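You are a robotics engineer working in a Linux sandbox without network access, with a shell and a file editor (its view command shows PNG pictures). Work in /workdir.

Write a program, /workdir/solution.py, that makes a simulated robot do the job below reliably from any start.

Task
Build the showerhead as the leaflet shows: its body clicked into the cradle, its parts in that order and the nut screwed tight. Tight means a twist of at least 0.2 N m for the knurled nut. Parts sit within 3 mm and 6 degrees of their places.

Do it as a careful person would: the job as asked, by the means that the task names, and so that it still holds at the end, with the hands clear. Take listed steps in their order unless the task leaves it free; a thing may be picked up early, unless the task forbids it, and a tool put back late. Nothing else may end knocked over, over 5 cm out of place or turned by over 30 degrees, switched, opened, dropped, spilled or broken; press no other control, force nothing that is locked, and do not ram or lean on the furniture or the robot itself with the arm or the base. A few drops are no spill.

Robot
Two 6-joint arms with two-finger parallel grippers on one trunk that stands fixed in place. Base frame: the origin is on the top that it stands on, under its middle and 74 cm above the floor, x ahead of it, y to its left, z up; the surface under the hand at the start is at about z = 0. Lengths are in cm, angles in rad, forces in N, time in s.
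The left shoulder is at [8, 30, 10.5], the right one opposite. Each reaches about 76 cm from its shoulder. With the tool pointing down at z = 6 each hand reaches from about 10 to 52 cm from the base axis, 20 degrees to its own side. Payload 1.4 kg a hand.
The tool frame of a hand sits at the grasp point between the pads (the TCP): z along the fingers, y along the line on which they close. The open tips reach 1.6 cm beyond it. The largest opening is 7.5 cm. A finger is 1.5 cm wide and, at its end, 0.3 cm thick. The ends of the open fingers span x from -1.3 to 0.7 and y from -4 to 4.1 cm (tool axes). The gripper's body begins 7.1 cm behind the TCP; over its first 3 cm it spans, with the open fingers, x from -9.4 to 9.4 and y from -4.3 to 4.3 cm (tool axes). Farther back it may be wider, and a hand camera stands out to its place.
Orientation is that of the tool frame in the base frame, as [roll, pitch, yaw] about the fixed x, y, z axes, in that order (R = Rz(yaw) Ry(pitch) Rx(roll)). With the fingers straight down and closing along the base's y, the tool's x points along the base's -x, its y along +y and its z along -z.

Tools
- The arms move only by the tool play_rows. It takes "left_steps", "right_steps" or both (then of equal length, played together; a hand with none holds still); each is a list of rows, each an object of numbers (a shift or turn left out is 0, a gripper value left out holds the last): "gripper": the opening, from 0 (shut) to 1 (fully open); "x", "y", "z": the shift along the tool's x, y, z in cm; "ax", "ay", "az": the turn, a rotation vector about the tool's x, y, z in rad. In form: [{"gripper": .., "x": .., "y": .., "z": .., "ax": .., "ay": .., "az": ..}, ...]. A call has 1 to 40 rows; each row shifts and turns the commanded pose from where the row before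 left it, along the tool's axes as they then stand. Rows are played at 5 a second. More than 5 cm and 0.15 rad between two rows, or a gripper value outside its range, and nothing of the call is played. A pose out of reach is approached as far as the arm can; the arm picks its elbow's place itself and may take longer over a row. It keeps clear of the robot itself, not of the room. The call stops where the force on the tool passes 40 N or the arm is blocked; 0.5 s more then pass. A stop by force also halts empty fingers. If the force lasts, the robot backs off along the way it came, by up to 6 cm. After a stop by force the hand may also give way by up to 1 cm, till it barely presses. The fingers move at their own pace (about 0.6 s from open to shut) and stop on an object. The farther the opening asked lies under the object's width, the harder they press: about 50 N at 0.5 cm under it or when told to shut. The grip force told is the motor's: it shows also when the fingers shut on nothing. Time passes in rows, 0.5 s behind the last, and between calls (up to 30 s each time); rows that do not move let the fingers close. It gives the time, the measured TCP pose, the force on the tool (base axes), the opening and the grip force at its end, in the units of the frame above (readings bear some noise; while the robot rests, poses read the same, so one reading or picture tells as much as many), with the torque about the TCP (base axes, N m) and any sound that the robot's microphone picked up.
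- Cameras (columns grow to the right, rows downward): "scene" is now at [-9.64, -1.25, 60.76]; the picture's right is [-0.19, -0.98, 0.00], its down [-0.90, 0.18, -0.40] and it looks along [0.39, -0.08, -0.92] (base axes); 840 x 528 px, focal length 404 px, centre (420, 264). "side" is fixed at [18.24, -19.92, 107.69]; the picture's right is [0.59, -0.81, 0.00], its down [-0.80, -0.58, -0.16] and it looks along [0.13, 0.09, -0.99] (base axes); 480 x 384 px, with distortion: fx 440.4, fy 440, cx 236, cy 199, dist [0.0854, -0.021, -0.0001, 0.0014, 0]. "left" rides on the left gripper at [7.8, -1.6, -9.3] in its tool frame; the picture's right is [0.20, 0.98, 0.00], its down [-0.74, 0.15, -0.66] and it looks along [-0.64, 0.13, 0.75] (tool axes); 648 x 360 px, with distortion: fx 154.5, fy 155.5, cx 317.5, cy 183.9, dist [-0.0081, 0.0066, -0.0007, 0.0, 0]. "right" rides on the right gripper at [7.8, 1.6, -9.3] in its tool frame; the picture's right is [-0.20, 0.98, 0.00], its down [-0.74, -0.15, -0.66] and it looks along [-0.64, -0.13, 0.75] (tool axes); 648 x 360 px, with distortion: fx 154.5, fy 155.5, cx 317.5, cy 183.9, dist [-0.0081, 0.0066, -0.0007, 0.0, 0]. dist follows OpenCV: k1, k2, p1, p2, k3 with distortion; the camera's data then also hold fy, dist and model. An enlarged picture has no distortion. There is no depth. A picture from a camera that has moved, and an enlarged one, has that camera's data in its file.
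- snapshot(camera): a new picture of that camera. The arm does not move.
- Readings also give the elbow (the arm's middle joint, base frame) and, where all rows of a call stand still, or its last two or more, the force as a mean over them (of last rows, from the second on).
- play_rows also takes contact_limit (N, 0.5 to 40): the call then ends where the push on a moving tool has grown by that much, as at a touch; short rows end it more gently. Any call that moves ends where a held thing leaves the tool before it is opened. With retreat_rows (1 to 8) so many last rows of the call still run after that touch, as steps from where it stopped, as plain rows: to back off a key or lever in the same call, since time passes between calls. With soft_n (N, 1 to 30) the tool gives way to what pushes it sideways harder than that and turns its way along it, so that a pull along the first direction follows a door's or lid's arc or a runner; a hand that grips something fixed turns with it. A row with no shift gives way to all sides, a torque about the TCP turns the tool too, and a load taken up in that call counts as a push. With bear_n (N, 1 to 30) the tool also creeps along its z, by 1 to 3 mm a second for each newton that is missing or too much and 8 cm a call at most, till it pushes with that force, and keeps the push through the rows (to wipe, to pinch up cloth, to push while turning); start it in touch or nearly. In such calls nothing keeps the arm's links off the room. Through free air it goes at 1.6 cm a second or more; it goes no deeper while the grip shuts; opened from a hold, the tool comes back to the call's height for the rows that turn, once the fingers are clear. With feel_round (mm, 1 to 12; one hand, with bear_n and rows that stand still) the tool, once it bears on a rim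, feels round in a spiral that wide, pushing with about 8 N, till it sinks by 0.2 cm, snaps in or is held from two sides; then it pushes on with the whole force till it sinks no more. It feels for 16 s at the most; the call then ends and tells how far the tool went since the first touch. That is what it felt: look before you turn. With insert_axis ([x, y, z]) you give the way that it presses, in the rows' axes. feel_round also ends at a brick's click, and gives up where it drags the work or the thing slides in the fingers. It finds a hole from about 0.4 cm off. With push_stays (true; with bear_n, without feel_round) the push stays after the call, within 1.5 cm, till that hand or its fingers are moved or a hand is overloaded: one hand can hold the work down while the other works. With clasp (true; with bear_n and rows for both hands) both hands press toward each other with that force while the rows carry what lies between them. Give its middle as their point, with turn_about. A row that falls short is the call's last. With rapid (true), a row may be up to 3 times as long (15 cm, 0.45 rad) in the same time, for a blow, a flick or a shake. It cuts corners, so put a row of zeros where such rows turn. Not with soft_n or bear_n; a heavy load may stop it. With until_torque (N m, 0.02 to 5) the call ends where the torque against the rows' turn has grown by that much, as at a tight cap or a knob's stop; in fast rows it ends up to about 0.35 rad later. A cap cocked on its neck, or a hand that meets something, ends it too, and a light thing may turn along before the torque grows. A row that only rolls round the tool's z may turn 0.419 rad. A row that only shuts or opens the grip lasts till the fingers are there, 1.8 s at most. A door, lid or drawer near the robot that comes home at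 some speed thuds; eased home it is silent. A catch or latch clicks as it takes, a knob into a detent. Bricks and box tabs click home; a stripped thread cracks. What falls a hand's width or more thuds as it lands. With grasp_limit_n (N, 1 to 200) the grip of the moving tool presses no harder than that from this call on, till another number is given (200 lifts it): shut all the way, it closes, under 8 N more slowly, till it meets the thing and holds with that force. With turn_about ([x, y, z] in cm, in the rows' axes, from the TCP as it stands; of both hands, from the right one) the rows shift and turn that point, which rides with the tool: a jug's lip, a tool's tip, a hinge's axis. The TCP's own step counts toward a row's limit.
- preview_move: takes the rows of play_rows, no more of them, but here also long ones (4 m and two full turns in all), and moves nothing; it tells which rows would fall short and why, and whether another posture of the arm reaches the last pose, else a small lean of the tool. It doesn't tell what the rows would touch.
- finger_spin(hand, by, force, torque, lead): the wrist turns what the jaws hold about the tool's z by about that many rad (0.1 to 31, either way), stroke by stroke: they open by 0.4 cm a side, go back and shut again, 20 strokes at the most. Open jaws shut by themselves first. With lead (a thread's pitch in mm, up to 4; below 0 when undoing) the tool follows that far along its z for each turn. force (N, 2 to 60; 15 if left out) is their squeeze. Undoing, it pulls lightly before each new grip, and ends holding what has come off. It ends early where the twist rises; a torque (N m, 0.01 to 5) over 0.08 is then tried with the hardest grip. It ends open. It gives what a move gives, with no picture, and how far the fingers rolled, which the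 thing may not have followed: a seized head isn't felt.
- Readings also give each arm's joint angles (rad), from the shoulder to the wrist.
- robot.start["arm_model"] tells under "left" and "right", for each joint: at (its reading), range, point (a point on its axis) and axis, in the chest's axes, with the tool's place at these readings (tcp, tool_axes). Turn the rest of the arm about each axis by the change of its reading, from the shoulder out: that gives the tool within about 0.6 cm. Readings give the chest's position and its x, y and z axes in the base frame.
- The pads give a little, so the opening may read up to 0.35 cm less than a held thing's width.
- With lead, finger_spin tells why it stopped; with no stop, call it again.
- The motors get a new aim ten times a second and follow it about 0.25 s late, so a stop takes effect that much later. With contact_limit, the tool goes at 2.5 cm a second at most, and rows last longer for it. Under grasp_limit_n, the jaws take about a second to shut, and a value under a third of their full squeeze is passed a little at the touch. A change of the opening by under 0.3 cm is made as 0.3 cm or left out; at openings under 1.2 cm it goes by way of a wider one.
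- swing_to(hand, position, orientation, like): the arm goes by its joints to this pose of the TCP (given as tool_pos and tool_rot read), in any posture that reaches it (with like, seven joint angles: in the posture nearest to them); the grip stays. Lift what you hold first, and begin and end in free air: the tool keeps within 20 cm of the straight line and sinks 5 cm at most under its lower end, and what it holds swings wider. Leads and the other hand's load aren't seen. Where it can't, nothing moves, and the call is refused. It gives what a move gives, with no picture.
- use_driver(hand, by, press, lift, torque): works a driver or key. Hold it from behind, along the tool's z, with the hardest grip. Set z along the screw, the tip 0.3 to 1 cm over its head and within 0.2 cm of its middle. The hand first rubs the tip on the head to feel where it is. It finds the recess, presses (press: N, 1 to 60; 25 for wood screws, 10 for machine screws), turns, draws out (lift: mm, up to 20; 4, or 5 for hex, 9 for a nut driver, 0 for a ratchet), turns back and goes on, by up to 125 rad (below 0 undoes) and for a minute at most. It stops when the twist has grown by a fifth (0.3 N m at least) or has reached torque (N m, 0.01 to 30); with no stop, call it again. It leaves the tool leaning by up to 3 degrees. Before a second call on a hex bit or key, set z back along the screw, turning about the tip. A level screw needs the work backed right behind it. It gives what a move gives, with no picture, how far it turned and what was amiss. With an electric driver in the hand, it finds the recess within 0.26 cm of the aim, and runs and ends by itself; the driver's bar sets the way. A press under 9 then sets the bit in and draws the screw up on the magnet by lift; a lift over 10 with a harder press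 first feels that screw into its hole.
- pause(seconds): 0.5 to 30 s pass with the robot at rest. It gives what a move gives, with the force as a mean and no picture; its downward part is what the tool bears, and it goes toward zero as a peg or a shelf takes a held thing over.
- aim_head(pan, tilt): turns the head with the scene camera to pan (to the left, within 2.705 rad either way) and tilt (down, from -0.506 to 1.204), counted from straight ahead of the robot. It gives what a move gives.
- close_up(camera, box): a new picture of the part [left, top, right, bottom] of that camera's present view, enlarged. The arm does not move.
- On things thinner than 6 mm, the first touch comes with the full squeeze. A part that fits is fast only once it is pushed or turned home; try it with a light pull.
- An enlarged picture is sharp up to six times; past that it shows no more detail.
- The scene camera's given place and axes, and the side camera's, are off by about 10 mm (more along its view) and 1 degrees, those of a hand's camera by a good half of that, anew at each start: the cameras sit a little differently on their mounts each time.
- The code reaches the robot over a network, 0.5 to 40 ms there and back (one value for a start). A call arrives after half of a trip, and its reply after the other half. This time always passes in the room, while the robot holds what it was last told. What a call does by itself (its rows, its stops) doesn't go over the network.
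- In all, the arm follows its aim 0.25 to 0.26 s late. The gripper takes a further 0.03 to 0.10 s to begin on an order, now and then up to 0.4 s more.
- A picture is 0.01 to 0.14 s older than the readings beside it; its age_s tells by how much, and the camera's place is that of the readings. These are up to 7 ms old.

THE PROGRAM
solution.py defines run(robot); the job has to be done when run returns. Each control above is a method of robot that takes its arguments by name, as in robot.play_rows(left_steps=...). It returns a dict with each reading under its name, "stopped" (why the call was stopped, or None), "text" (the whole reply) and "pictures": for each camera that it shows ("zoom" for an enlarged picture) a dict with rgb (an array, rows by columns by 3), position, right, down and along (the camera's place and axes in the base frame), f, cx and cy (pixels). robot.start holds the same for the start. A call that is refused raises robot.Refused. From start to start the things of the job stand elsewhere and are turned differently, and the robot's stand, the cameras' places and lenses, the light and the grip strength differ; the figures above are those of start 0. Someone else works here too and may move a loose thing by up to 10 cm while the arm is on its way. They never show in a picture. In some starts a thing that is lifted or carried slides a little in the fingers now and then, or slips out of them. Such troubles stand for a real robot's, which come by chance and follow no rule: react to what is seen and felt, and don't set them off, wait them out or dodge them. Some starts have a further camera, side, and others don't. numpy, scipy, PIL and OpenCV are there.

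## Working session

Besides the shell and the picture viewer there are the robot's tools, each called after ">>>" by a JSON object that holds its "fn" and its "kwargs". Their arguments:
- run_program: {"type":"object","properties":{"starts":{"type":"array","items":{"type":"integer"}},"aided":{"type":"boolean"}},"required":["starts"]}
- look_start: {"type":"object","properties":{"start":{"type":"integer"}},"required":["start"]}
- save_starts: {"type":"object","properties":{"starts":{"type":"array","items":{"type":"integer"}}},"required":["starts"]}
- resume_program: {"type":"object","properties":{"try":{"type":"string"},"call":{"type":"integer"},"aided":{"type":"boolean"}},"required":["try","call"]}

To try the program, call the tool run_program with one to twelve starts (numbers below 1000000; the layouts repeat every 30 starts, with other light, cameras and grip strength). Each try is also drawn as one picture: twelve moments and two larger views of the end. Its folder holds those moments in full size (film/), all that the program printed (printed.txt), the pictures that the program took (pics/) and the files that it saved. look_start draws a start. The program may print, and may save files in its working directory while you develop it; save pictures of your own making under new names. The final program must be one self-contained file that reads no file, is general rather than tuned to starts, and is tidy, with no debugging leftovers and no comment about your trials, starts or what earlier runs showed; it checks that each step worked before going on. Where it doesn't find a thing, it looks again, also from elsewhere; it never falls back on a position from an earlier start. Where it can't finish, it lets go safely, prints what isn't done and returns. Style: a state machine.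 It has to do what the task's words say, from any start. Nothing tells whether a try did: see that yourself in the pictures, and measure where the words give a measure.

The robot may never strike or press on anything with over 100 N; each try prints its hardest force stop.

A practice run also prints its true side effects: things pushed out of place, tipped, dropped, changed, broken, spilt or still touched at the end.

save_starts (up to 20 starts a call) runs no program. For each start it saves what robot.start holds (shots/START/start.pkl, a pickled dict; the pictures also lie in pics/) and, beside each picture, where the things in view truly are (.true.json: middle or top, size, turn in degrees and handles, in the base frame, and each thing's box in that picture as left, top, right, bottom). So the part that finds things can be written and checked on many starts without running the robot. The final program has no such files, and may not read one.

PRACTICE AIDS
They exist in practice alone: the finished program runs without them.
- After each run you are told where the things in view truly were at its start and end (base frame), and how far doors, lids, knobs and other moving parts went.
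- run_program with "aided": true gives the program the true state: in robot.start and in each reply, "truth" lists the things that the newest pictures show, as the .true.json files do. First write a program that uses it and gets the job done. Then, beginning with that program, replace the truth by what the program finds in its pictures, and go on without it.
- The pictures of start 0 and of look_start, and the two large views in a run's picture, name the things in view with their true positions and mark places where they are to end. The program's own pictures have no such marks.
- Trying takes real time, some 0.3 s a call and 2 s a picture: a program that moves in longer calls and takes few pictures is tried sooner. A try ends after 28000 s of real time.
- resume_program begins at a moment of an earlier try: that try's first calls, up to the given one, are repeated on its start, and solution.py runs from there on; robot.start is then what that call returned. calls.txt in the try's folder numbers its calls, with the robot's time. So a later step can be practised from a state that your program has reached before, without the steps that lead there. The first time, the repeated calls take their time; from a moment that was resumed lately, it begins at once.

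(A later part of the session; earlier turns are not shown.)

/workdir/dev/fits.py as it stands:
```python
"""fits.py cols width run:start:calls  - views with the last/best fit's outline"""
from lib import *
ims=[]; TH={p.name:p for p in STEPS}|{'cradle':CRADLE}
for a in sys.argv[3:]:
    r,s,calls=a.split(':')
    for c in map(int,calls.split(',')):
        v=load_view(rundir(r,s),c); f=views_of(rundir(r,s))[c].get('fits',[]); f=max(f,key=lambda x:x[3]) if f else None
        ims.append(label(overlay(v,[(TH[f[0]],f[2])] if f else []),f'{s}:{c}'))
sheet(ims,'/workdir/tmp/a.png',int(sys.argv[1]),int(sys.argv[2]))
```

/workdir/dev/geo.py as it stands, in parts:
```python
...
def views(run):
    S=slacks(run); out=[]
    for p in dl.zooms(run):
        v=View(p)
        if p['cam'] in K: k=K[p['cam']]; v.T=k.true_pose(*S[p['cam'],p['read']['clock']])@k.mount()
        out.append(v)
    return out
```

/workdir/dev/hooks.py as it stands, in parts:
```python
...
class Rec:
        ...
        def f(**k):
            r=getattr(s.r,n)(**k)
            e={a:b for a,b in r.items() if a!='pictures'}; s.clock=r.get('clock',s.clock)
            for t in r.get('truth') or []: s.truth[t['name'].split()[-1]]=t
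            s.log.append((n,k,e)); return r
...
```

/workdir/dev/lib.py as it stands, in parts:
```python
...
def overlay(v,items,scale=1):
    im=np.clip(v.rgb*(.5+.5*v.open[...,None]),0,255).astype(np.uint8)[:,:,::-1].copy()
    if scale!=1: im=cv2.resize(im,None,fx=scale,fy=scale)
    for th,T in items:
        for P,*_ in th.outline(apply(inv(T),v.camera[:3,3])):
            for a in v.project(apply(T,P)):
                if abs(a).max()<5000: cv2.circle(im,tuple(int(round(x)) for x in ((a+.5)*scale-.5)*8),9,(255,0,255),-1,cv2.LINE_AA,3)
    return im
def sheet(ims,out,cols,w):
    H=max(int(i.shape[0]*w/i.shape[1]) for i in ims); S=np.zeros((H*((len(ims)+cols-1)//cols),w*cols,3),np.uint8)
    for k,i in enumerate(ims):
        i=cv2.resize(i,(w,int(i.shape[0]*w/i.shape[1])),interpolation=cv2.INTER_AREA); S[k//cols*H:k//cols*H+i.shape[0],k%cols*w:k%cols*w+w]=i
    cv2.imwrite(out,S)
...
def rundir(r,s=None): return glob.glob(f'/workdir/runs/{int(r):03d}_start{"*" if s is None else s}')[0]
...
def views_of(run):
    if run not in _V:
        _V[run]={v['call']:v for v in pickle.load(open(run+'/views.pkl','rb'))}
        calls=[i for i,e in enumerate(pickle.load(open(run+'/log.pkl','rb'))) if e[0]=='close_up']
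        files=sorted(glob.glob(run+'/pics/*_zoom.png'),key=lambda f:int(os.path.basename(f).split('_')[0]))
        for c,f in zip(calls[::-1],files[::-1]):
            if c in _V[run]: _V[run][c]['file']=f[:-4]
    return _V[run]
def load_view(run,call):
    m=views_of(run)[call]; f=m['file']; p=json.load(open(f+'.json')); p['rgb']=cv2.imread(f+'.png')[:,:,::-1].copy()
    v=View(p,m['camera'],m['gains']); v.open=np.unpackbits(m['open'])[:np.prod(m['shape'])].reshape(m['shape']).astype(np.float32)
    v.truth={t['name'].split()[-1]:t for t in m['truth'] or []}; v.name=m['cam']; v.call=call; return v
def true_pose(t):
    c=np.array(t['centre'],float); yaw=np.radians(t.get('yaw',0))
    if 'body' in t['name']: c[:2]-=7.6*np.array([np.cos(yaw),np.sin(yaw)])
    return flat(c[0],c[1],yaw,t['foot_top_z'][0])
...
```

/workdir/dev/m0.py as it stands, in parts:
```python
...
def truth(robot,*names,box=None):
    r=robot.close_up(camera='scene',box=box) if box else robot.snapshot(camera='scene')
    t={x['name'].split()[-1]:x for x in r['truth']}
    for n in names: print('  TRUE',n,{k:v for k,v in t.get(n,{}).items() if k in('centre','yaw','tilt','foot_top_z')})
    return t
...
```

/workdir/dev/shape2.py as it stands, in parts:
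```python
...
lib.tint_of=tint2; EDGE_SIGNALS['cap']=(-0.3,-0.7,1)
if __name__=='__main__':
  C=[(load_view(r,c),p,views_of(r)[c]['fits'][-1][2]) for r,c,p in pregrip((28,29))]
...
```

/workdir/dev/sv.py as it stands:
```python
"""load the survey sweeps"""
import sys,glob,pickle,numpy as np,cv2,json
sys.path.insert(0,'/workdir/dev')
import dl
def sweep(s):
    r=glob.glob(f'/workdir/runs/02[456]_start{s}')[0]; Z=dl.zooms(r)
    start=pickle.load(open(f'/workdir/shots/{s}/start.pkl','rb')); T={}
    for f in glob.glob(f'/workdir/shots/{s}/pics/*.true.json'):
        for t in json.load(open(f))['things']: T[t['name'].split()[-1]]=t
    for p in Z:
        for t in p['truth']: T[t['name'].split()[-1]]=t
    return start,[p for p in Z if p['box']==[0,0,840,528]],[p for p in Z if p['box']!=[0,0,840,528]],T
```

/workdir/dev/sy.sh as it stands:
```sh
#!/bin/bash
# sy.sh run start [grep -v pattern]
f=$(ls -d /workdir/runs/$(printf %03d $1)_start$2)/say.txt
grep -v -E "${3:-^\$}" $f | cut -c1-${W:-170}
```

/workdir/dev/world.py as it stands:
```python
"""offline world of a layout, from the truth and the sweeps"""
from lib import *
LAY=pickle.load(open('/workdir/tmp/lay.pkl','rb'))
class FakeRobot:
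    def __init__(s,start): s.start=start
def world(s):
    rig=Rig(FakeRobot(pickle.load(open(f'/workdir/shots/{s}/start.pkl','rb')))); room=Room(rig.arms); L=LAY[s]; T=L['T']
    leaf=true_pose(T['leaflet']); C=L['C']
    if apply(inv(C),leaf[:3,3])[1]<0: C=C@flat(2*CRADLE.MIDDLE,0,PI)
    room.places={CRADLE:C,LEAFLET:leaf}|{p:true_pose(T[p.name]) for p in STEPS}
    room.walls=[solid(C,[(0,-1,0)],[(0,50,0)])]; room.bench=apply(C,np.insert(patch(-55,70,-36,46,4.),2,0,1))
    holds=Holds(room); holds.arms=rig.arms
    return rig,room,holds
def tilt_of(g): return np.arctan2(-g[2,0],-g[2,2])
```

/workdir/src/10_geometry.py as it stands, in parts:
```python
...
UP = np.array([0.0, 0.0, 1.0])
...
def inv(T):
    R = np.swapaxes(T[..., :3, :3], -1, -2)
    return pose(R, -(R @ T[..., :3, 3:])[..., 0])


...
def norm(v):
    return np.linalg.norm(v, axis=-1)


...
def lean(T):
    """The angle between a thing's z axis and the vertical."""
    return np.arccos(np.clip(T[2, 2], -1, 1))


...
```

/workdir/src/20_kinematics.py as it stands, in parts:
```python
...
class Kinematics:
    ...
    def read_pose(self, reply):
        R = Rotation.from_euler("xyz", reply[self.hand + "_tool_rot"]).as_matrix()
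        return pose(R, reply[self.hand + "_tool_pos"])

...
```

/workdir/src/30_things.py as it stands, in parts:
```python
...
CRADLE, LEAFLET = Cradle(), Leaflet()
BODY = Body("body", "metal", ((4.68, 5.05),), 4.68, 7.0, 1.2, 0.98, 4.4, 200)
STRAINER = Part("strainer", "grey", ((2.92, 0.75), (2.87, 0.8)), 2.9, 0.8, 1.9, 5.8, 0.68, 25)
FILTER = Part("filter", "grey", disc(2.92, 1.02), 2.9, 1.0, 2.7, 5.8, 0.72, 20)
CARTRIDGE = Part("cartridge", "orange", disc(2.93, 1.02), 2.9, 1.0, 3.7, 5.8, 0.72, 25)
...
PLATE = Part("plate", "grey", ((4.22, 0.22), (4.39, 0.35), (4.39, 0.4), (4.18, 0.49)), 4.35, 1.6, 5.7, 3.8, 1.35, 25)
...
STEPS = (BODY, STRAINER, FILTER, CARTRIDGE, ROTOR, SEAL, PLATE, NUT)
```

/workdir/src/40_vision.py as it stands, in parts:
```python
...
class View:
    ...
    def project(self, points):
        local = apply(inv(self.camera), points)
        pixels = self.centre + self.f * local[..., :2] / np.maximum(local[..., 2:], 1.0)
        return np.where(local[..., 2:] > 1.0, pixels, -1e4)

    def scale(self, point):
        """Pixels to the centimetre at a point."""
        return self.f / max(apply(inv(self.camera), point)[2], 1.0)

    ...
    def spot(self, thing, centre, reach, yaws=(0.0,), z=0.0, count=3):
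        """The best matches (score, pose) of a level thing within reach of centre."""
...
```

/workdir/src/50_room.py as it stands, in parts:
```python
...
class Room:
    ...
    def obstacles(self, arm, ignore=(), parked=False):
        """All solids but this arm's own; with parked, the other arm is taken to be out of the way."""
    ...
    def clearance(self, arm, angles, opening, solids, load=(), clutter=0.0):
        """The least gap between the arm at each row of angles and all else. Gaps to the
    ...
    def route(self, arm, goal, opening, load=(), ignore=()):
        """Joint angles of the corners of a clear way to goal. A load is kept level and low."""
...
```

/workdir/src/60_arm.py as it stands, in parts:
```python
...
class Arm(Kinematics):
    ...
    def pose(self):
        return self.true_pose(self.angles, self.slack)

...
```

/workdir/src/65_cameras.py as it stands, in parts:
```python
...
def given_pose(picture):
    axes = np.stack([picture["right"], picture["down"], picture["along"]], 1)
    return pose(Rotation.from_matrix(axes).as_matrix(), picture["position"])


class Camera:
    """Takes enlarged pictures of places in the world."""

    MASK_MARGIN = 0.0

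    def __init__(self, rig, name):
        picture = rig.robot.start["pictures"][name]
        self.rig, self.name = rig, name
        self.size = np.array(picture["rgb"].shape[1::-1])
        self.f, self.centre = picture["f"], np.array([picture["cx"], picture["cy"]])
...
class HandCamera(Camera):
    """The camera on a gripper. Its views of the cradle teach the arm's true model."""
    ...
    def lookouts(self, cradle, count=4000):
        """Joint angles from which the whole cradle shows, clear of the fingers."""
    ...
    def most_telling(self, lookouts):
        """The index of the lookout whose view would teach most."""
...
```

```bash
cd /workdir; for s in 0 16 24 26; do echo "--- $s"; W=130 dev/sy.sh 29 $s 'examine|mesh|sight|handle' | head -24; done; rm -f tmp/a.png; python - <<'E'
import cv2,numpy as np
ims=[cv2.resize(cv2.imread(f'/workdir/shots/{s}/pics/'+[f for f in sorted(__import__("os").listdir(f'/workdir/shots/{s}/pics')) if f.endswith('scene.png')][0]),(700,440)) for s in (0,16,24,26)]
cv2.imwrite('/workdir/tmp/a.png',np.vstack([np.hstack(ims[:2]),np.hstack(ims[2:])]))
E
```

```text
--- 0
[0 0] == SURVEY body
[23 17] head seat [-1.39  0.42  1.36] [ 0.67 -0.38 -0.12] cradle [ 32.66 -10.13] 135.0
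[35 29] == CALIBRATE body
[37 32]   route left [(25, 34, 17), (31, 47, 14)]
[39 35]   aside left [ 0.6  -0.01  0.21 -0.5   0.   -0.  ]
[42 40]   aside right [-0.8   0.31 -0.51 -0.19 -0.    0.01]
[77 57]   aside left [ 1.01 -0.01  0.21 -0.51  0.01 -0.  ]
[78 59]   aside right [-1.2   0.31 -0.48 -0.2   0.    0.  ]
[78 59] !! SETBACK the left arm finds no clear way
[78 59] == RECOVER body
[78 59] == CALIBRATE body
[81 70]   aside left [ 1.   -0.01  0.2  -0.5   0.    0.  ]
[84 72]   aside right [-1.2   0.3  -0.49 -0.2   0.    0.  ]
[85 74]   aside left [ 1.   0.   0.2 -0.5  0.  -0. ]
[86 74]   aside right [-1.2   0.3  -0.49 -0.2   0.    0.  ]
[86 74] !! SETBACK the left arm finds no clear way
[86 74] == RECOVER body
[86 74] == CALIBRATE body
[89 84]   aside left [ 1.   0.   0.2 -0.5 -0.  -0. ]
[92 87]   aside right [-1.2   0.3  -0.5  -0.19  0.   -0.  ]
[93 88]   aside left [ 1.01 -0.    0.2  -0.5  -0.    0.  ]
[94 89]   aside right [-1.2   0.3  -0.49 -0.2  -0.   -0.  ]
[94 89] !! SETBACK the left arm finds no clear way
[94 89] == RECOVER body
--- 16
[0 0] == SURVEY body
[23 18] head seat [ 0.73 -0.47  0.3 ] [-0.48 -0.31  0.19] cradle [ 46.74 -24.22] 135.0
[35 31] == CALIBRATE body
[37 33]   route left [(30, 33, 18), (34, 42, 14)]
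[39 37]   aside left [ 0.41  0.01  0.2  -0.49  0.   -0.01]
[42 43]   aside right [-1.4   0.3  -0.49 -0.21 -0.   -0.01]
[117 73]   route left [(22, 55, 16), (-22, 56, 14)]
[119 79]   aside left [ 2.4   0.3  -0.15 -0.45  0.   -0.  ]
[120 83]   aside right [-2.4   0.29 -0.5  -0.2   0.01 -0.  ]
[159 105]   aside left [ 2.4   0.3  -0.14 -0.45 -0.   -0.  ]
[160 106]   aside right [-2.4  0.3 -0.5 -0.2 -0.  -0. ]
[193 125]   aside left [ 2.4   0.3  -0.14 -0.45 -0.   -0.  ]
[194 126]   aside right [-2.4   0.3  -0.51 -0.2   0.    0.  ]
[226 146]   aside left [ 2.4   0.3  -0.15 -0.45  0.    0.  ]
[227 147]   aside right [-2.4   0.3  -0.51 -0.2  -0.   -0.  ]
[227 147] !! SETBACK the left arm finds no clear way
[227 147] == RECOVER body
[227 147] == CALIBRATE body
[230 160]   aside left [ 2.4   0.3  -0.15 -0.45 -0.    0.  ]
[233 163]   aside right [-2.4  0.3 -0.5 -0.2  0.  -0. ]
[282 192]   aside left [ 2.4   0.3  -0.15 -0.45  0.   -0.  ]
[283 193]   aside right [-2.4   0.3  -0.51 -0.19 -0.   -0.  ]
[315 210]   aside left [ 2.4   0.3  -0.14 -0.45 -0.    0.  ]
[316 211]   aside right [-2.4  0.3 -0.5 -0.2  0.   0. ]
--- 24
[0 0] == SURVEY body
[23 17] head seat [-0.16 -0.7   0.71] [-0.83  0.01 -0.1 ] cradle [ 46.84 -23.98] 135.0
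[35 30] == CALIBRATE body
[38 33]   aside left [ 0.2   0.01  0.2  -0.5   0.    0.  ]
[41 40]   aside right [-1.41  0.31 -0.51 -0.2   0.    0.02]
[73 48]   aside left [ 0.2   0.01  0.2  -0.5  -0.    0.  ]
[74 48]   aside right [-1.4   0.31 -0.5  -0.2  -0.    0.01]
[74 48] !! SETBACK the left arm finds no clear way
[74 48] == RECOVER body
[74 48] == CALIBRATE body
[77 57]   aside left [ 0.2   0.01  0.2  -0.5   0.    0.  ]
[80 60]   aside right [-1.4   0.31 -0.5  -0.2   0.01  0.  ]
[81 61]   aside left [ 0.2   0.01  0.2  -0.5  -0.   -0.  ]
[82 62]   aside right [-1.4   0.31 -0.5  -0.2   0.   -0.  ]
[82 62] !! SETBACK the left arm finds no clear way
[82 62] == RECOVER body
[82 62] == CALIBRATE body
[85 71]   aside left [ 0.2  0.   0.2 -0.5  0.   0. ]
[88 74]   aside right [-1.4   0.31 -0.49 -0.2  -0.    0.  ]
[89 75]   aside left [ 0.2   0.    0.19 -0.49 -0.   -0.  ]
[90 76]   aside right [-1.4   0.31 -0.5  -0.2   0.   -0.  ]
[90 76] !! SETBACK the left arm finds no clear way
[90 76] == RECOVER body
[90 76] == CALIBRATE body
--- 26
[0 0] == SURVEY body
[23 18] head seat [ 0.21 -1.05  0.71] [-0.1   0.88 -0.02] cradle [42.04 -9.03] 0.0
[35 31] == CALIBRATE body
[37 33]   aside left [-0.01 -0.37  0.37 -0.51 -0.01  0.02]
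[40 41]   aside right [-1.01  0.31 -0.5  -0.21 -0.01 -0.  ]
[128 70]   aside left [-0.01 -0.37  0.37 -0.51 -0.01  0.02]
[129 78]   aside right [-2.4   0.28 -0.49 -0.2  -0.   -0.  ]
[172 94]   aside left [-0.01 -0.37  0.37 -0.51 -0.01  0.02]
[173 98]   aside right [-2.4   0.29 -0.49 -0.2   0.   -0.  ]
[218 116]   aside left [-0.01 -0.37  0.37 -0.51 -0.01  0.02]
[219 120]   aside right [-2.4   0.3  -0.5  -0.2  -0.01 -0.  ]
[265 138]   aside left [-0.01 -0.37  0.37 -0.51 -0.01  0.02]
[266 142]   aside right [-2.4   0.3  -0.49 -0.2  -0.    0.  ]
[266 142] !! SETBACK the left arm finds no clear way
[266 142] == RECOVER body
[266 142] == CALIBRATE body
[268 145]   aside left [-0.01 -0.37  0.37 -0.51 -0.01  0.02]
[271 151]   aside right [-2.4   0.3  -0.49 -0.2  -0.    0.  ]
[344 179]   aside left [-0.01 -0.37  0.37 -0.51 -0.01  0.02]
[345 182]   aside right [-2.4   0.3  -0.51 -0.2  -0.   -0.  ]
[388 198]   aside left [-0.01 -0.37  0.37 -0.51 -0.01  0.02]
[389 202]   aside right [-2.4  0.3 -0.5 -0.2  0.  -0. ]
[432 218]   aside left [-0.01 -0.37  0.37 -0.51 -0.01  0.02]
[433 222]   aside right [-2.4  0.3 -0.5 -0.2 -0.   0. ]
```

View /workdir/tmp/a.png

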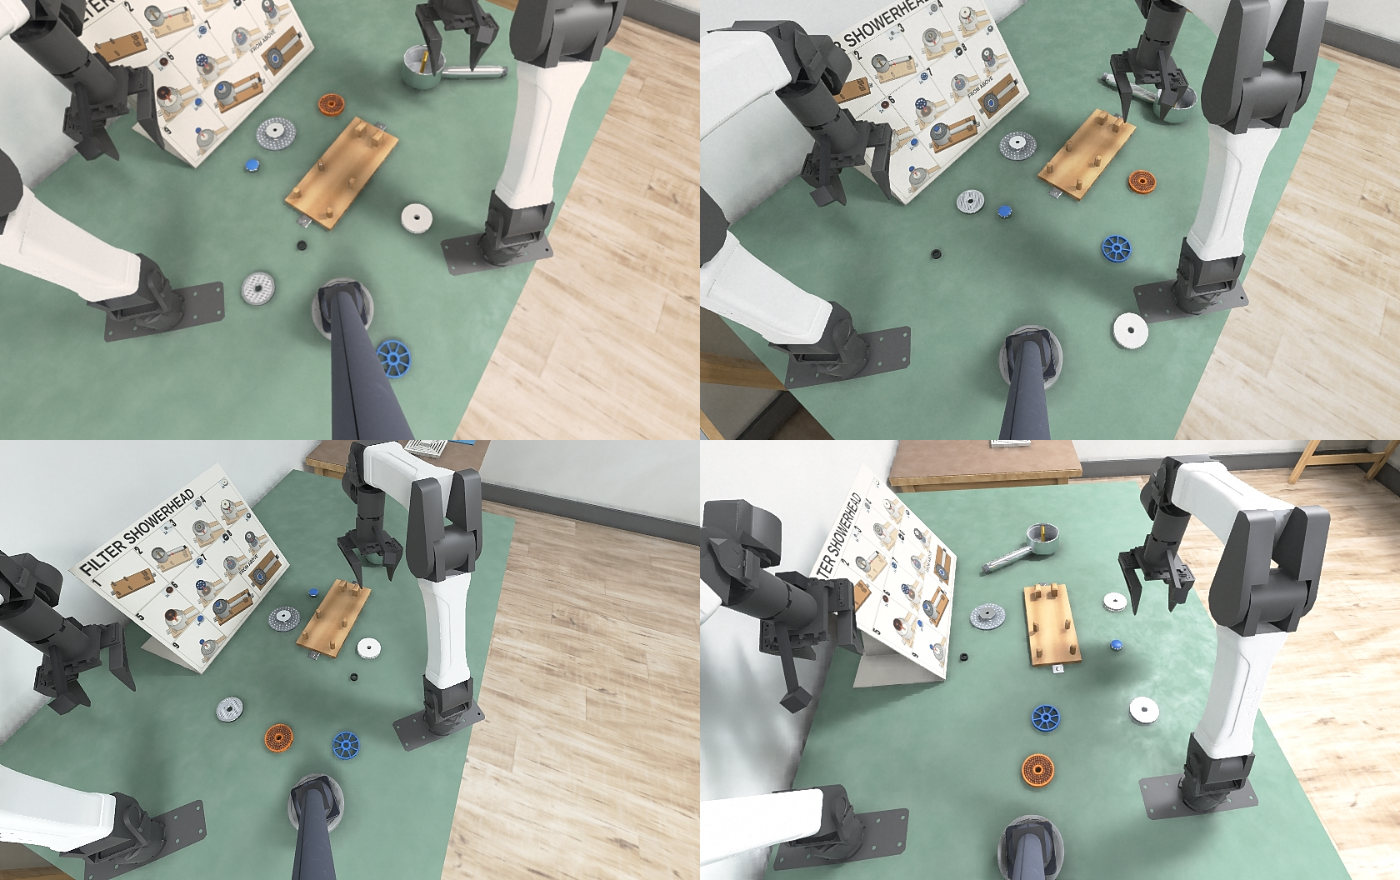

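```bash
cd /workdir/dev; cat > t8.py <<'E'
"""routes from the start posture to lookouts and parks, all layouts"""
from world import *
import time
def camera_of(arm):
    c=HandCamera.__new__(HandCamera); p=arm.rig.robot.start['pictures'][arm.hand]
    c.arm=arm; c.size=np.array(p['rgb'].shape[1::-1]); c.f=p['f']; c.centre=np.array([p['cx'],p['cy']]); c.mount=inv(arm.read_pose(arm.reply))@given_pose(p); c.covariance=np.diag(arm.SPREAD**2); return c
if __name__=='__main__':
  for s in map(int,sys.argv[1:]) if len(sys.argv)>1 else range(30):
    rig,room,H=world(s); out=f'{s:2d} '
    for arm in rig.arms:
        other=rig.arms[1-rig.arms.index(arm)]; keep=other.angles; other.angles=np.array([other.side*1.4,.3,-.5,-.2,0,0])
        c=camera_of(arm); L=c.lookouts(room.places[CRADLE]); L=L[room.clearance(arm,L,7.5,room.obstacles(arm),clutter=7)>2]
        out+=f' {arm.hand} {len(L)} lookouts: '; a0=arm.angles
        for k in range(min(4,len(L))):
            t=time.time(); b=c.most_telling(L) if k==0 else k*len(L)//5
            try: r=room.route(arm,L[b],7.5); out+=f'{len(r)}/{norm(np.diff([arm.angles]+r,axis=0)*room.LEVERS).sum():.0f}/{time.time()-t:.1f}s '
            except Setback: out+=f'X/{time.time()-t:.1f}s '
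        other.angles=keep
    print(out,flush=True)
E
python t8.py 0 8 13 16 21 24 26; python - <<'E'
import sys; sys.path.insert(0,'/workdir/dev')
from world import *
for s in (0,16,24,26):
    rig,room,H=world(s); print(s,{k.name:v[:2,3].round().tolist() for k,v in room.places.items()},[a.pose[:3,3].round() for a in rig.arms])
E
```

```text
 0  left 164 lookouts: 2/67/2.1s 2/37/0.4s 2/42/0.2s 2/55/0.9s  right 192 lookouts: 1/39/0.0s 1/37/0.0s 1/63/0.0s 1/51/0.0s 
 8  left 37 lookouts: X/4.7s 3/57/4.6s 3/56/4.5s 3/55/4.5s  right 192 lookouts: 1/23/0.0s 1/50/0.0s 1/44/0.0s 1/31/0.0s 
13  left 71 lookouts: 3/74/1.7s 3/75/1.6s 3/69/3.3s 3/48/2.6s  right 151 lookouts: 1/31/0.0s 1/29/0.0s 2/32/0.2s 1/20/0.0s 
16  left 40 lookouts: 2/54/0.3s 1/47/0.0s 1/49/0.0s 2/50/0.2s  right 191 lookouts: 1/24/0.0s 1/42/0.0s 1/33/0.0s 1/17/0.0s 
21  left 206 lookouts: 1/14/0.0s 1/41/0.0s 1/52/0.0s 1/36/0.0s  right 105 lookouts: 2/55/0.3s 2/43/0.2s 2/46/0.1s 2/45/0.1s 
24  left 38 lookouts: 3/64/4.6s 3/58/3.0s 2/55/0.2s 2/62/4.0s  right 192 lookouts: 1/24/0.0s 1/40/0.0s 1/18/0.0s 1/30/0.0s 
26  left 81 lookouts: X/1.5s X/1.4s X/1.4s X/1.3s  right 151 lookouts: 1/33/0.0s 1/19/0.0s 2/33/0.1s 1/21/0.0s 
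0 {'cradle': [23.0, -1.0], 'leaflet': [56.0, 17.0], 'body': [50.0, -28.0], 'strainer': [7.0, 14.0], 'filter': [15.0, -17.0], 'cartridge': [45.0, -6.0], 'rotor': [-9.0, -7.0], 'seal': [13.0, 5.0], 'plate': [40.0, 8.0], 'nut': [32.0, 13.0]} [array([31., 29., 13.]), array([ 40., -29.,  12.])]
16 {'cradle': [38.0, -15.0], 'leaflet': [56.0, 13.0], 'body': [52.0, -43.0], 'strainer': [33.0, 8.0], 'filter': [2.0, -17.0], 'cartridge': [32.0, -29.0], 'rotor': [17.0, -19.0], 'seal': [22.0, 15.0], 'plate': [47.0, -4.0], 'nut': [29.0, 1.0]} [array([30., 24., 12.]), array([ 40., -29.,  12.])]
24 {'cradle': [38.0, -15.0], 'leaflet': [59.0, 8.0], 'body': [60.0, -41.0], 'strainer': [26.0, 12.0], 'filter': [29.0, -23.0], 'cartridge': [15.0, 3.0], 'rotor': [8.0, -9.0], 'seal': [23.0, -17.0], 'plate': [46.0, -6.0], 'nut': [52.0, -16.0]} [array([31., 29., 13.]), array([ 40., -29.,  12.])]
26 {'cradle': [41.0, -8.0], 'leaflet': [56.0, 25.0], 'body': [79.0, -11.0], 'strainer': [23.0, -25.0], 'filter': [54.0, -26.0], 'cartridge': [13.0, -2.0], 'rotor': [23.0, -5.0], 'seal': [40.0, 12.0], 'plate': [52.0, 6.0], 'nut': [40.0, -23.0]} [array([31., 29., 18.]), array([ 40., -29.,  12.])]
```

```bash
cd /workdir; for s in 16 26; do echo "--- $s"; W=130 dev/sy.sh 29 $s 'mesh|sight' | head -42 | tail -38; done
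```

```text
--- 16
[39 37]   aside left [ 0.41  0.01  0.2  -0.49  0.   -0.01]
[42 43]   aside right [-1.4   0.3  -0.49 -0.21 -0.   -0.01]
[46 44]   examine scene strainer 0.00 [44.81 -3.88  0.04] err [ 11.61 -11.98   0.04]
[47 44]   examine scene strainer 0.00 [47.07 -5.66 -0.01] err [ 13.87 -13.76  -0.01]
[48 44]   examine scene strainer 0.00 [46.3  -2.32  0.01] err [ 13.1  -10.42   0.01]
[49 44]   examine scene filter 0.13 [44.32 -4.2  -0.  ] err [42.42 13.2  -0.  ]
[50 44]   examine scene filter 0.15 [46.72 -1.88 -0.01] err [44.82 15.52 -0.01]
[51 44]   examine scene filter 0.17 [46.17 -5.44  0.04] err [44.27 11.96  0.04]
[52 44]   examine scene cartridge 0.45 [ 31.7  -29.03   0.03] err [ 0.1  -0.23  0.03]
[53 44]   examine scene rotor 0.01 [30.01 -0.41 -0.  ] err [12.71 18.79 -0.  ]
[54 44]   examine scene plate 0.93 [47.07 -3.8  -0.12] err [ 0.17 -0.1  -0.12]
[55 44]   examine scene nut 0.95 [29.24  1.13  0.04] err [ 0.04 -0.17  0.04]
[59 47]   examine scene strainer 0.00 [  1.83 -17.45  -0.  ] err [-31.37 -25.55  -0.  ]
[60 47]   examine scene strainer 0.00 [ -9.68 -26.76   0.01] err [-42.88 -34.86   0.01]
[61 47]   examine scene strainer 0.00 [-13.38 -22.78  -0.  ] err [-46.58 -30.88  -0.  ]
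[62 47]   examine scene filter 0.94 [  1.98 -17.62  -0.04] err [ 0.08 -0.22 -0.04]
[63 47]   examine scene rotor 0.76 [ 17.48 -19.46  -0.13] err [ 0.18 -0.26 -0.13]
[67 49]   examine scene body 0.87 [ 51.49 -42.88   0.02] err [-0.04 -0.2   0.02] yaw -44.0
[68 49]   handle scene 1.00 [ 51.49 -42.88   0.02] err [-0.04 -0.2   0.02] yaw 0.0
[72 51]   examine scene strainer 0.00 [42.6  28.49  0.01] err [ 9.4  20.39  0.01]
[73 51]   examine scene strainer 0.17 [33.29  9.41 -0.  ] err [ 0.09  1.31 -0.  ]
[74 51]   examine scene strainer 0.00 [41.44 25.23  0.01] err [ 8.24 17.13  0.01]
[75 51]   examine scene seal 0.90 [22.43 15.41 -0.09] err [ 0.13  0.01 -0.09]
[82 55]   examine scene strainer 0.00 [ -3.83 -32.3    0.  ] err [-37.03 -40.4    0.  ]
[83 55]   examine scene strainer 0.00 [ -1.33 -36.37  -0.01] err [-34.53 -44.47  -0.01]
[84 55]   examine scene strainer 0.00 [  4.69 -42.93  -0.  ] err [-28.51 -51.03  -0.  ]
[85 55]   examine scene cartridge 0.49 [ 31.69 -29.07   0.04] err [ 0.09 -0.27  0.04]
[86 55]   examine scene cartridge 0.08 [ 29.48 -28.54   0.01] err [-2.12  0.26  0.01]
[93 59]   examine scene strainer 0.00 [47.62 31.36 -0.02] err [14.42 23.26 -0.02]
[94 59]   examine scene strainer 0.00 [51.06 44.76  0.04] err [17.86 36.66  0.04]
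[95 59]   examine scene strainer 0.00 [45.82 50.16  0.03] err [12.62 42.06  0.03]
[102 63]   examine scene strainer 1.00 [33.12  8.    0.18] err [-0.08 -0.1   0.18]
[117 73]   route left [(22, 55, 16), (-22, 56, 14)]
[119 79]   aside left [ 2.4   0.3  -0.15 -0.45  0.   -0.  ]
[120 83]   aside right [-2.4   0.29 -0.5  -0.2   0.01 -0.  ]
[124 84]   examine scene cartridge 0.46 [ 31.7  -29.09   0.03] err [ 0.1  -0.29  0.03]
[125 84]   examine scene cartridge 0.08 [ 29.49 -28.54   0.01] err [-2.11  0.26  0.01]
[159 105]   aside left [ 2.4   0.3  -0.14 -0.45 -0.   -0.  ]
--- 26
[40 41]   aside right [-1.01  0.31 -0.5  -0.21 -0.01 -0.  ]
[44 42]   examine scene strainer 0.00 [ 53.89 -26.46   0.08] err [31.29 -1.46  0.08]
[45 42]   examine scene strainer 0.00 [50.42  5.64  0.03] err [27.82 30.64  0.03]
[46 42]   examine scene strainer 0.00 [52.56  3.93  0.  ] err [29.96 28.93  0.  ]
[47 42]   examine scene filter 1.00 [ 53.9  -26.45  -0.15] err [ 0.3  -0.05 -0.15]
[48 42]   examine scene rotor 0.78 [23.35 -4.96  0.01] err [0.15 0.04 0.01]
[49 42]   examine scene plate 0.65 [52.56  6.08 -0.07] err [ 0.16  0.08 -0.07]
[50 42]   examine scene nut 0.72 [ 39.59 -23.24   0.02] err [ 0.09 -0.04  0.02]
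[54 44]   examine scene strainer 0.00 [ 22.9  -25.1   -0.07] err [ 0.3  -0.1  -0.07]
[55 44]   examine scene strainer 0.00 [ 20.49 -25.3    0.  ] err [-2.11 -0.3   0.  ]
[56 44]   examine scene cartridge 0.48 [13.24 -2.44  0.  ] err [ 0.24 -0.04  0.  ]
[60 46]   examine scene strainer 0.00 [20.03 43.58  0.02] err [-2.57 68.58  0.02]
[61 46]   examine scene strainer 0.00 [ 0.31 43.17  0.01] err [-22.29  68.17   0.01]
[62 46]   examine scene strainer 0.00 [27.98 43.49  0.03] err [ 5.38 68.49  0.03]
[63 46]   examine scene seal 0.10 [27.61 40.91 -0.01] err [-12.79  29.31  -0.01]
[64 46]   examine scene seal 0.02 [13.07 30.68  0.01] err [-27.33  19.08   0.01]
[65 46]   examine scene seal 0.10 [27.59 40.89 -0.01] err [-12.81  29.29  -0.01]
[69 49]   examine scene body 0.95 [ 78.97 -10.57  -0.04] err [ 0.08 -0.03 -0.04] yaw -119.0
[70 49]   handle scene 0.99 [ 78.97 -10.57  -0.04] err [ 0.08 -0.03 -0.04] yaw 0.9
[74 51]   examine scene strainer 0.00 [ 22.73 -25.09   0.04] err [ 0.13 -0.09  0.04]
[75 51]   examine scene strainer 0.00 [ 30.01 -51.28   0.05] err [  7.41 -26.28   0.05]
[76 51]   examine scene strainer 0.00 [ 32.82 -50.17   0.  ] err [ 10.22 -25.17   0.  ]
[77 51]   examine scene seal 0.14 [ 12.44 -32.02  -0.  ] err [-27.96 -43.62  -0.  ]
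[81 53]   examine scene strainer 0.00 [ 11.75 -51.32   0.03] err [-10.85 -26.32   0.03]
[82 53]   examine scene strainer 0.00 [  4.11 -50.21   0.  ] err [-18.49 -25.21   0.  ]
[83 53]   examine scene strainer 0.00 [-10.1  -50.63   0.01] err [-32.7  -25.63   0.01]
[90 57]   examine scene strainer 0.00 [-23.2   27.28   0.  ] err [-45.8   52.28   0.  ]
[91 57]   examine scene strainer 0.00 [-22.74  34.39  -0.01] err [-45.34  59.39  -0.01]
[92 57]   examine scene strainer 0.00 [-22.75  30.25   0.  ] err [-45.35  55.25   0.  ]
[93 57]   examine scene seal 0.14 [-22.01  23.18   0.01] err [-62.41  11.58   0.01]
[94 57]   examine scene seal 0.22 [12.61 31.07  0.01] err [-27.79  19.47   0.01]
[98 60]   examine scene strainer 0.00 [-22.64 -28.04  -0.  ] err [-45.24  -3.04  -0.  ]
[99 60]   examine scene strainer 0.00 [-22.43 -13.86   0.  ] err [-45.03  11.14   0.  ]
[100 60]   examine scene strainer 0.00 [-22.45 -19.46  -0.01] err [-45.05   5.54  -0.01]
[104 62]   examine scene strainer 0.00 [ 40.84 -50.3    0.01] err [ 18.24 -25.3    0.01]
[105 62]   examine scene strainer 0.00 [ 54.63 -50.43   0.  ] err [ 32.03 -25.43   0.  ]
[106 62]   examine scene strainer 0.00 [ 58.81 -50.17  -0.  ] err [ 36.21 -25.17  -0.  ]
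[110 64]   examine scene strainer 0.00 [36.76 21.53  0.02] err [14.16 46.53  0.02]
```

```bash
cd /workdir/dev; rm -f ../tmp/a.png; python fits.py 4 380 29:16:52,85,63,102 29:26:56,54,74,44,47,49,50,48; cd ..; grep -h "mesh.*is [sf]" runs/029_start*/say.txt | awk '{print $6, $4, $8}' | sort | awk '{printf "%s:%s/%s ", substr($1,1,1),$2,$3} END{print ""}' | cut -c1-3000
```

```text
f:0.0005/49 f:0.0006/31 f:0.0006/31 f:0.0006/48 f:0.0007/31 f:0.0007/33 f:0.0007/46 f:0.0007/47 f:0.0008/33 f:0.0008/43 f:0.0009/31 f:0.0009/44 f:0.0009/44 f:0.0009/45 f:0.0009/46 f:0.0010/33 f:0.0010/36 f:0.0011/31 f:0.0011/32 f:0.0011/43 f:0.0011/44 f:0.0011/44 f:0.0011/45 f:0.0011/45 f:0.0012/31 f:0.0012/37 f:0.0013/42 f:0.0013/43 f:0.0014/35 f:0.0014/42 f:0.0015/33 f:0.0015/34 f:0.0015/36 f:0.0015/43 f:0.0016/41 f:0.0017/34 f:0.0018/42 f:0.0019/42 f:0.0019/46 f:0.0019/46 f:0.0021/42 f:0.0021/45 f:0.0022/42 f:0.0024/43 f:0.0026/40 f:0.0027/41 f:0.0028/40 f:0.0029/40 f:0.0029/40 s:0.0005/44 s:0.0005/44 s:0.0005/44 s:0.0005/44 s:0.0005/44 s:0.0005/44 s:0.0005/44 s:0.0005/45 s:0.0005/45 s:0.0005/45 s:0.0005/45 s:0.0005/45 s:0.0005/45 s:0.0005/45 s:0.0005/45 s:0.0005/45 s:0.0005/45 s:0.0005/45 s:0.0005/45 s:0.0005/45 s:0.0005/45 s:0.0005/45 s:0.0005/45 s:0.0005/45 s:0.0006/43 s:0.0006/43 s:0.0006/43 s:0.0006/43 s:0.0006/43 s:0.0006/43 s:0.0006/43 s:0.0006/44 s:0.0006/44 s:0.0006/44 s:0.0006/44 s:0.0006/44 s:0.0006/44 s:0.0006/44 s:0.0006/45 s:0.0006/45 s:0.0006/45 s:0.0006/45 s:0.0006/45 s:0.0006/45 s:0.0006/45 s:0.0006/45 s:0.0006/45 s:0.0006/45 s:0.0006/45 s:0.0007/43 s:0.0007/43 s:0.0007/43 s:0.0007/43 s:0.0007/43 s:0.0007/43 s:0.0007/44 s:0.0008/43 s:0.0008/43 s:0.0008/44 s:0.0009/44 s:0.0010/45 s:0.0011/44 s:0.0012/45 s:0.0012/45 s:0.0012/45 s:0.0012/45 s:0.0012/45 s:0.0012/45 s:0.0012/45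 s:0.0012/45 s:0.0012/45 s:0.0012/45 s:0.0012/45 s:0.0012/45 s:0.0013/44 s:0.0013/44 s:0.0013/44 s:0.0013/45 s:0.0013/45 s:0.0013/45 s:0.0013/45 s:0.0013/45 s:0.0013/45 s:0.0013/45 s:0.0014/45 s:0.0014/45 s:0.0014/45 s:0.0018/44 s:0.0018/44 s:0.0018/44 s:0.0018/44 s:0.0019/44 s:0.0019/44 s:0.0019/44 s:0.0020/43 s:0.0020/44 s:0.0020/44 s:0.0020/45 s:0.0021/44 s:0.0021/44 s:0.0022/44 s:0.0022/45 s:0.0023/44 s:0.0024/44 s:0.0024/44 s:0.0077/45 s:0.0444/45 s:0.0568/31 s:0.0640/31 s:0.0646/32 s:0.0648/32 s:0.0651/33 s:0.0664/34 s:0.0691/34 s:0.0710/36 s:0.0814/31 s:0.0833/34 s:0.0874/33 s:0.0882/36 s:0.0908/34 s:0.0931/32 s:0.0957/40 s:0.0986/34 s:0.0991/42 s:0.1031/42 s:0.1039/37 s:0.1066/43 s:0.1085/45 s:0.1121/45 s:0.1159/42 s:0.1175/43 s:0.1181/42 s:0.1189/43 s:0.1204/42 s:0.1217/44 s:0.1272/45 s:0.1274/42 s:0.1280/39 s:0.1340/43 s:0.1343/41 s:0.1344/42 
```

View /workdir/tmp/a.png

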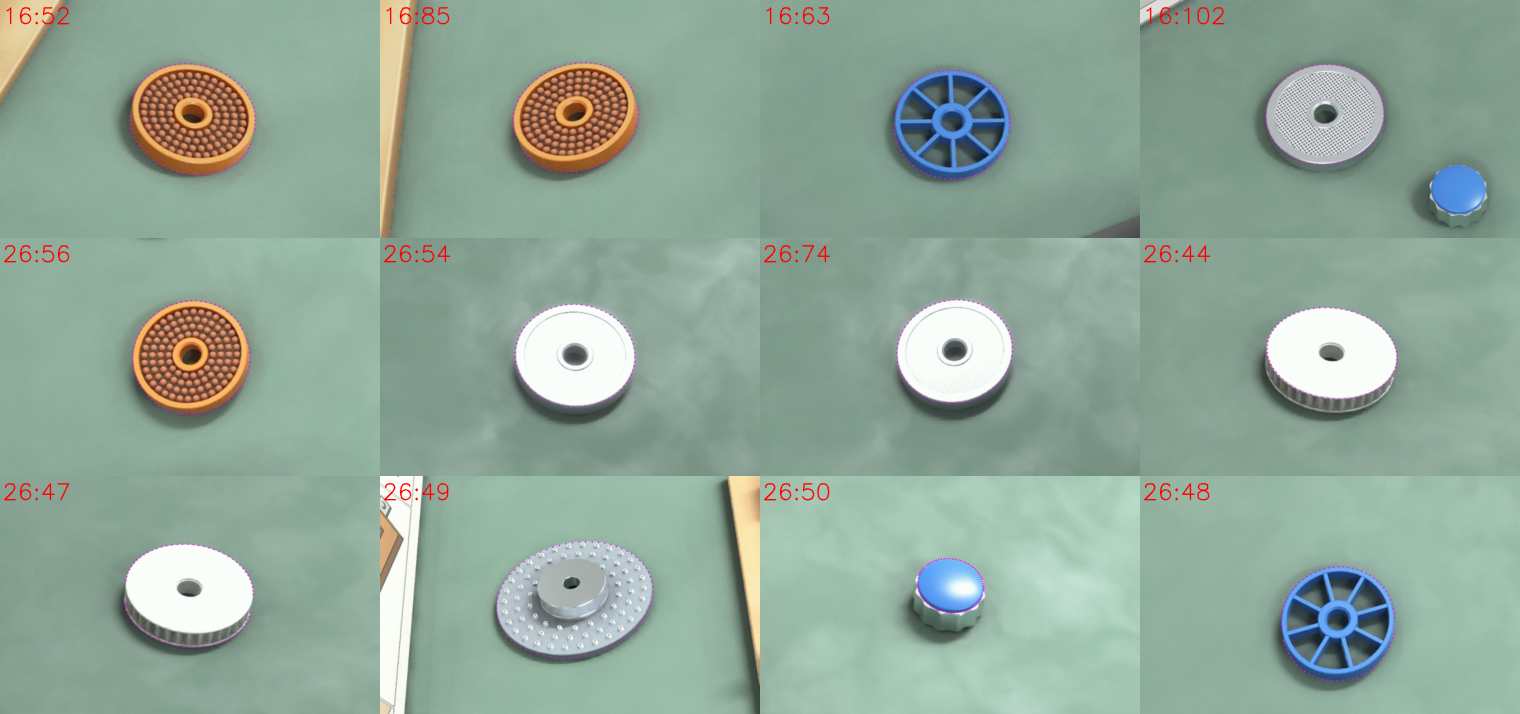

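```bash
cd /workdir/dev; cat > exam.py <<'E'
"""re-run examine's core on logged views, near the true places"""
from lib import *
import collections
TH={p.name:p for p in STEPS}
def cases(runs,limit=6):
    for run in sorted(sum((glob.glob(f'/workdir/runs/{r:03d}_*') for r in runs),[])):
        if not os.path.exists(run+'/views.pkl'): continue
        n=collections.Counter(); truth={}
        for c,m in views_of(run).items():
            for t in m['truth'] or []: truth[t['name'].split()[-1]]=t
            f=m.get('fits',[])
            if f and f[0][0] in TH and list(f[0][4])[:2]==[.5,.5] and f[0][5]==.7 and 'file' in m:
                for name in ([f[0][0]] if f[0][0] not in('strainer','filter') else ['strainer','filter']):
                    if name in truth and norm(true_pose(truth[name])[:2,3]-f[0][1][:2,3])<1.2 and n[name,m['cam']=='scene']<limit:
                        n[name,m['cam']=='scene']+=1; yield run,c,TH[name],f[0][1],true_pose(truth[name])
if __name__=='__main__':
    R=collections.defaultdict(list)
    for run,c,part,guess,P in cases([27,28,29],3):
        v=load_view(run,c); score,T=v.spot(part,guess[:2,3],1.5,z=guess[2,3],count=1)[0]
        fit=v.fit(part,T,[0.5,0.5,0.15,0.005,0.005,0],.7)
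        R[part.name,v.name=='scene'].append((np.sqrt(score)*fit.share,score,fit.share,run.split('start')[1],c))
    for k in sorted(R):
        r=sorted(R[k]); print(k,len(r),'med %.2f'%r[len(r)//2][0],' '.join('%.2f(%.2f,%.2f %s:%d)'%x for x in r[:4]))
E
python exam.py
```

```text
('body', False) 21 med 0.71 0.59(0.71,0.70 7:142) 0.62(0.71,0.74 8:147) 0.63(0.58,0.83 5:142) 0.64(0.50,0.90 2:141)
('body', True) 26 med 0.90 0.32(0.69,0.38 8:172) 0.58(0.46,0.85 7:59) 0.59(0.46,0.88 7:59) 0.78(0.82,0.86 2:56)
('cartridge', False) 18 med 0.97 0.69(0.67,0.85 5:333) 0.79(0.67,0.96 21:361) 0.92(0.90,0.97 14:386) 0.94(0.96,0.96 3:331)
('cartridge', True) 26 med 0.93 0.35(0.82,0.39 26:148) 0.46(0.89,0.49 16:52) 0.46(0.90,0.49 16:124) 0.46(0.91,0.49 16:85)
('filter', False) 20 med 0.99 0.92(0.84,1.00 21:263) 0.95(0.90,1.00 2:266) 0.95(0.91,1.00 21:258) 0.95(0.91,1.00 1:320)
('filter', True) 34 med 1.00 0.06(0.60,0.08 13:305) 0.93(0.92,0.97 16:59) 0.93(0.92,0.97 16:62) 0.96(0.92,1.00 5:247)
('nut', False) 14 med 0.91 0.79(0.72,0.93 3:581) 0.88(0.95,0.90 21:623) 0.88(0.99,0.89 2:581) 0.89(0.92,0.93 1:627)
('nut', True) 18 med 0.99 0.92(0.85,1.00 26:50) 0.94(1.00,0.94 1:55) 0.96(1.00,0.96 1:621) 0.96(0.98,0.97 5:57)
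('plate', False) 14 med 0.93 0.86(0.93,0.90 2:524) 0.88(0.96,0.90 1:569) 0.89(0.93,0.92 3:522) 0.90(0.93,0.93 5:545)
('plate', True) 20 med 0.91 0.49(0.35,0.84 7:514) 0.54(1.00,0.54 16:54) 0.57(1.00,0.57 8:50) 0.62(1.00,0.62 0:50)
('rotor', False) 20 med 0.87 0.60(0.69,0.72 21:432) 0.79(0.64,0.99 14:442) 0.79(0.68,0.96 21:423) 0.82(0.69,0.99 8:478)
('rotor', True) 24 med 0.77 0.65(0.43,1.00 0:76) 0.69(0.48,0.99 24:60) 0.71(0.54,0.97 7:381) 0.72(0.55,0.97 14:438)
('seal', False) 19 med 0.94 0.20(0.25,0.40 1:504) 0.68(0.59,0.89 1:500) 0.91(0.83,1.00 14:506) 0.91(0.86,0.99 21:499)
('seal', True) 21 med 0.92 0.54(0.29,1.00 5:476) 0.75(0.58,0.98 3:456) 0.83(0.70,1.00 26:113) 0.86(0.81,0.96 13:50)
('strainer', False) 21 med 1.00 0.93(1.00,0.93 21:204) 0.97(0.99,0.97 14:228) 0.98(0.98,0.99 1:193) 0.98(0.99,0.99 8:304)
('strainer', True) 26 med 0.99 0.62(1.00,0.62 26:133) 0.65(1.00,0.65 26:74) 0.66(1.00,0.66 26:54) 0.94(1.00,0.94 14:76)
```

```bash
cd /workdir/dev; cat > /tmp/q.py <<'E'
import sys; sys.path.insert(0,'/workdir/dev')
from lib import *
ims=[]
for r,s,c,part in [(29,16,52,CARTRIDGE),(29,26,148,CARTRIDGE),(29,16,54,PLATE),(29,26,54,STRAINER),(29,8,172,BODY),(29,13,305,FILTER)]:
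    run=rundir(r,s); v=load_view(run,c); guess=views_of(run)[c]['fits'][0][1]
    for sp,reach in (([0.5,0.5,0.15,0.005,0.005,0],.7),([0.5,0.5,0.5,0.02,0.02,0],.7)):
        fit=v.fit(part,guess,sp,reach); print(s,c,part.name,'%.2f'%fit.share,fit.pose[:3,3]-guess[:3,3],np.degrees(lean(fit.pose)).round(1))
    fit=v.fit(part,guess,[0.5,0.5,0.15,0.005,0.005,0],.7)
    im=overlay(v,[(part,fit.pose)],1.5); p=(v.project(fit.pose[:3,3]+part.height/2*UP)*1.5).astype(int); h=int(v.scale(fit.pose[:3,3])*1.5*(part.radius+1.2)); ims.append(im[max(p[1]-h,0):p[1]+h,max(p[0]-h,0):p[0]+h])
sheet(ims,'/workdir/tmp/a.png',3,500)
E
rm -f ../tmp/a.png; python /tmp/q.py
```

```text
16 52 cartridge 0.49 [-0.   -0.06 -0.04] 0.0
16 52 cartridge 0.47 [ 0.11 -0.13 -0.22] 0.4
26 148 cartridge 0.39 [ 0.01 -0.02 -0.03] 0.0
26 148 cartridge 0.36 [ 0.08 -0.02 -0.26] 0.2
16 54 plate 0.54 [ 0.26 -0.08 -0.01] 0.1
16 54 plate 0.91 [ 0.78 -0.06 -0.55] 0.3
26 54 strainer 0.66 [ 0.11 -0.05 -0.02] 0.1
26 54 strainer 0.90 [ 0.54 -0.36 -0.77] 0.3
8 172 body 0.38 [ 0.26 -0.08  0.  ] 0.0
8 172 body 0.34 [ 0.27 -0.04 -0.01] 0.4
13 305 filter 0.08 [ 0.05  0.15 -0.01] 0.0
13 305 filter 0.07 [ 0.08  0.11 -0.05] 0.1
```

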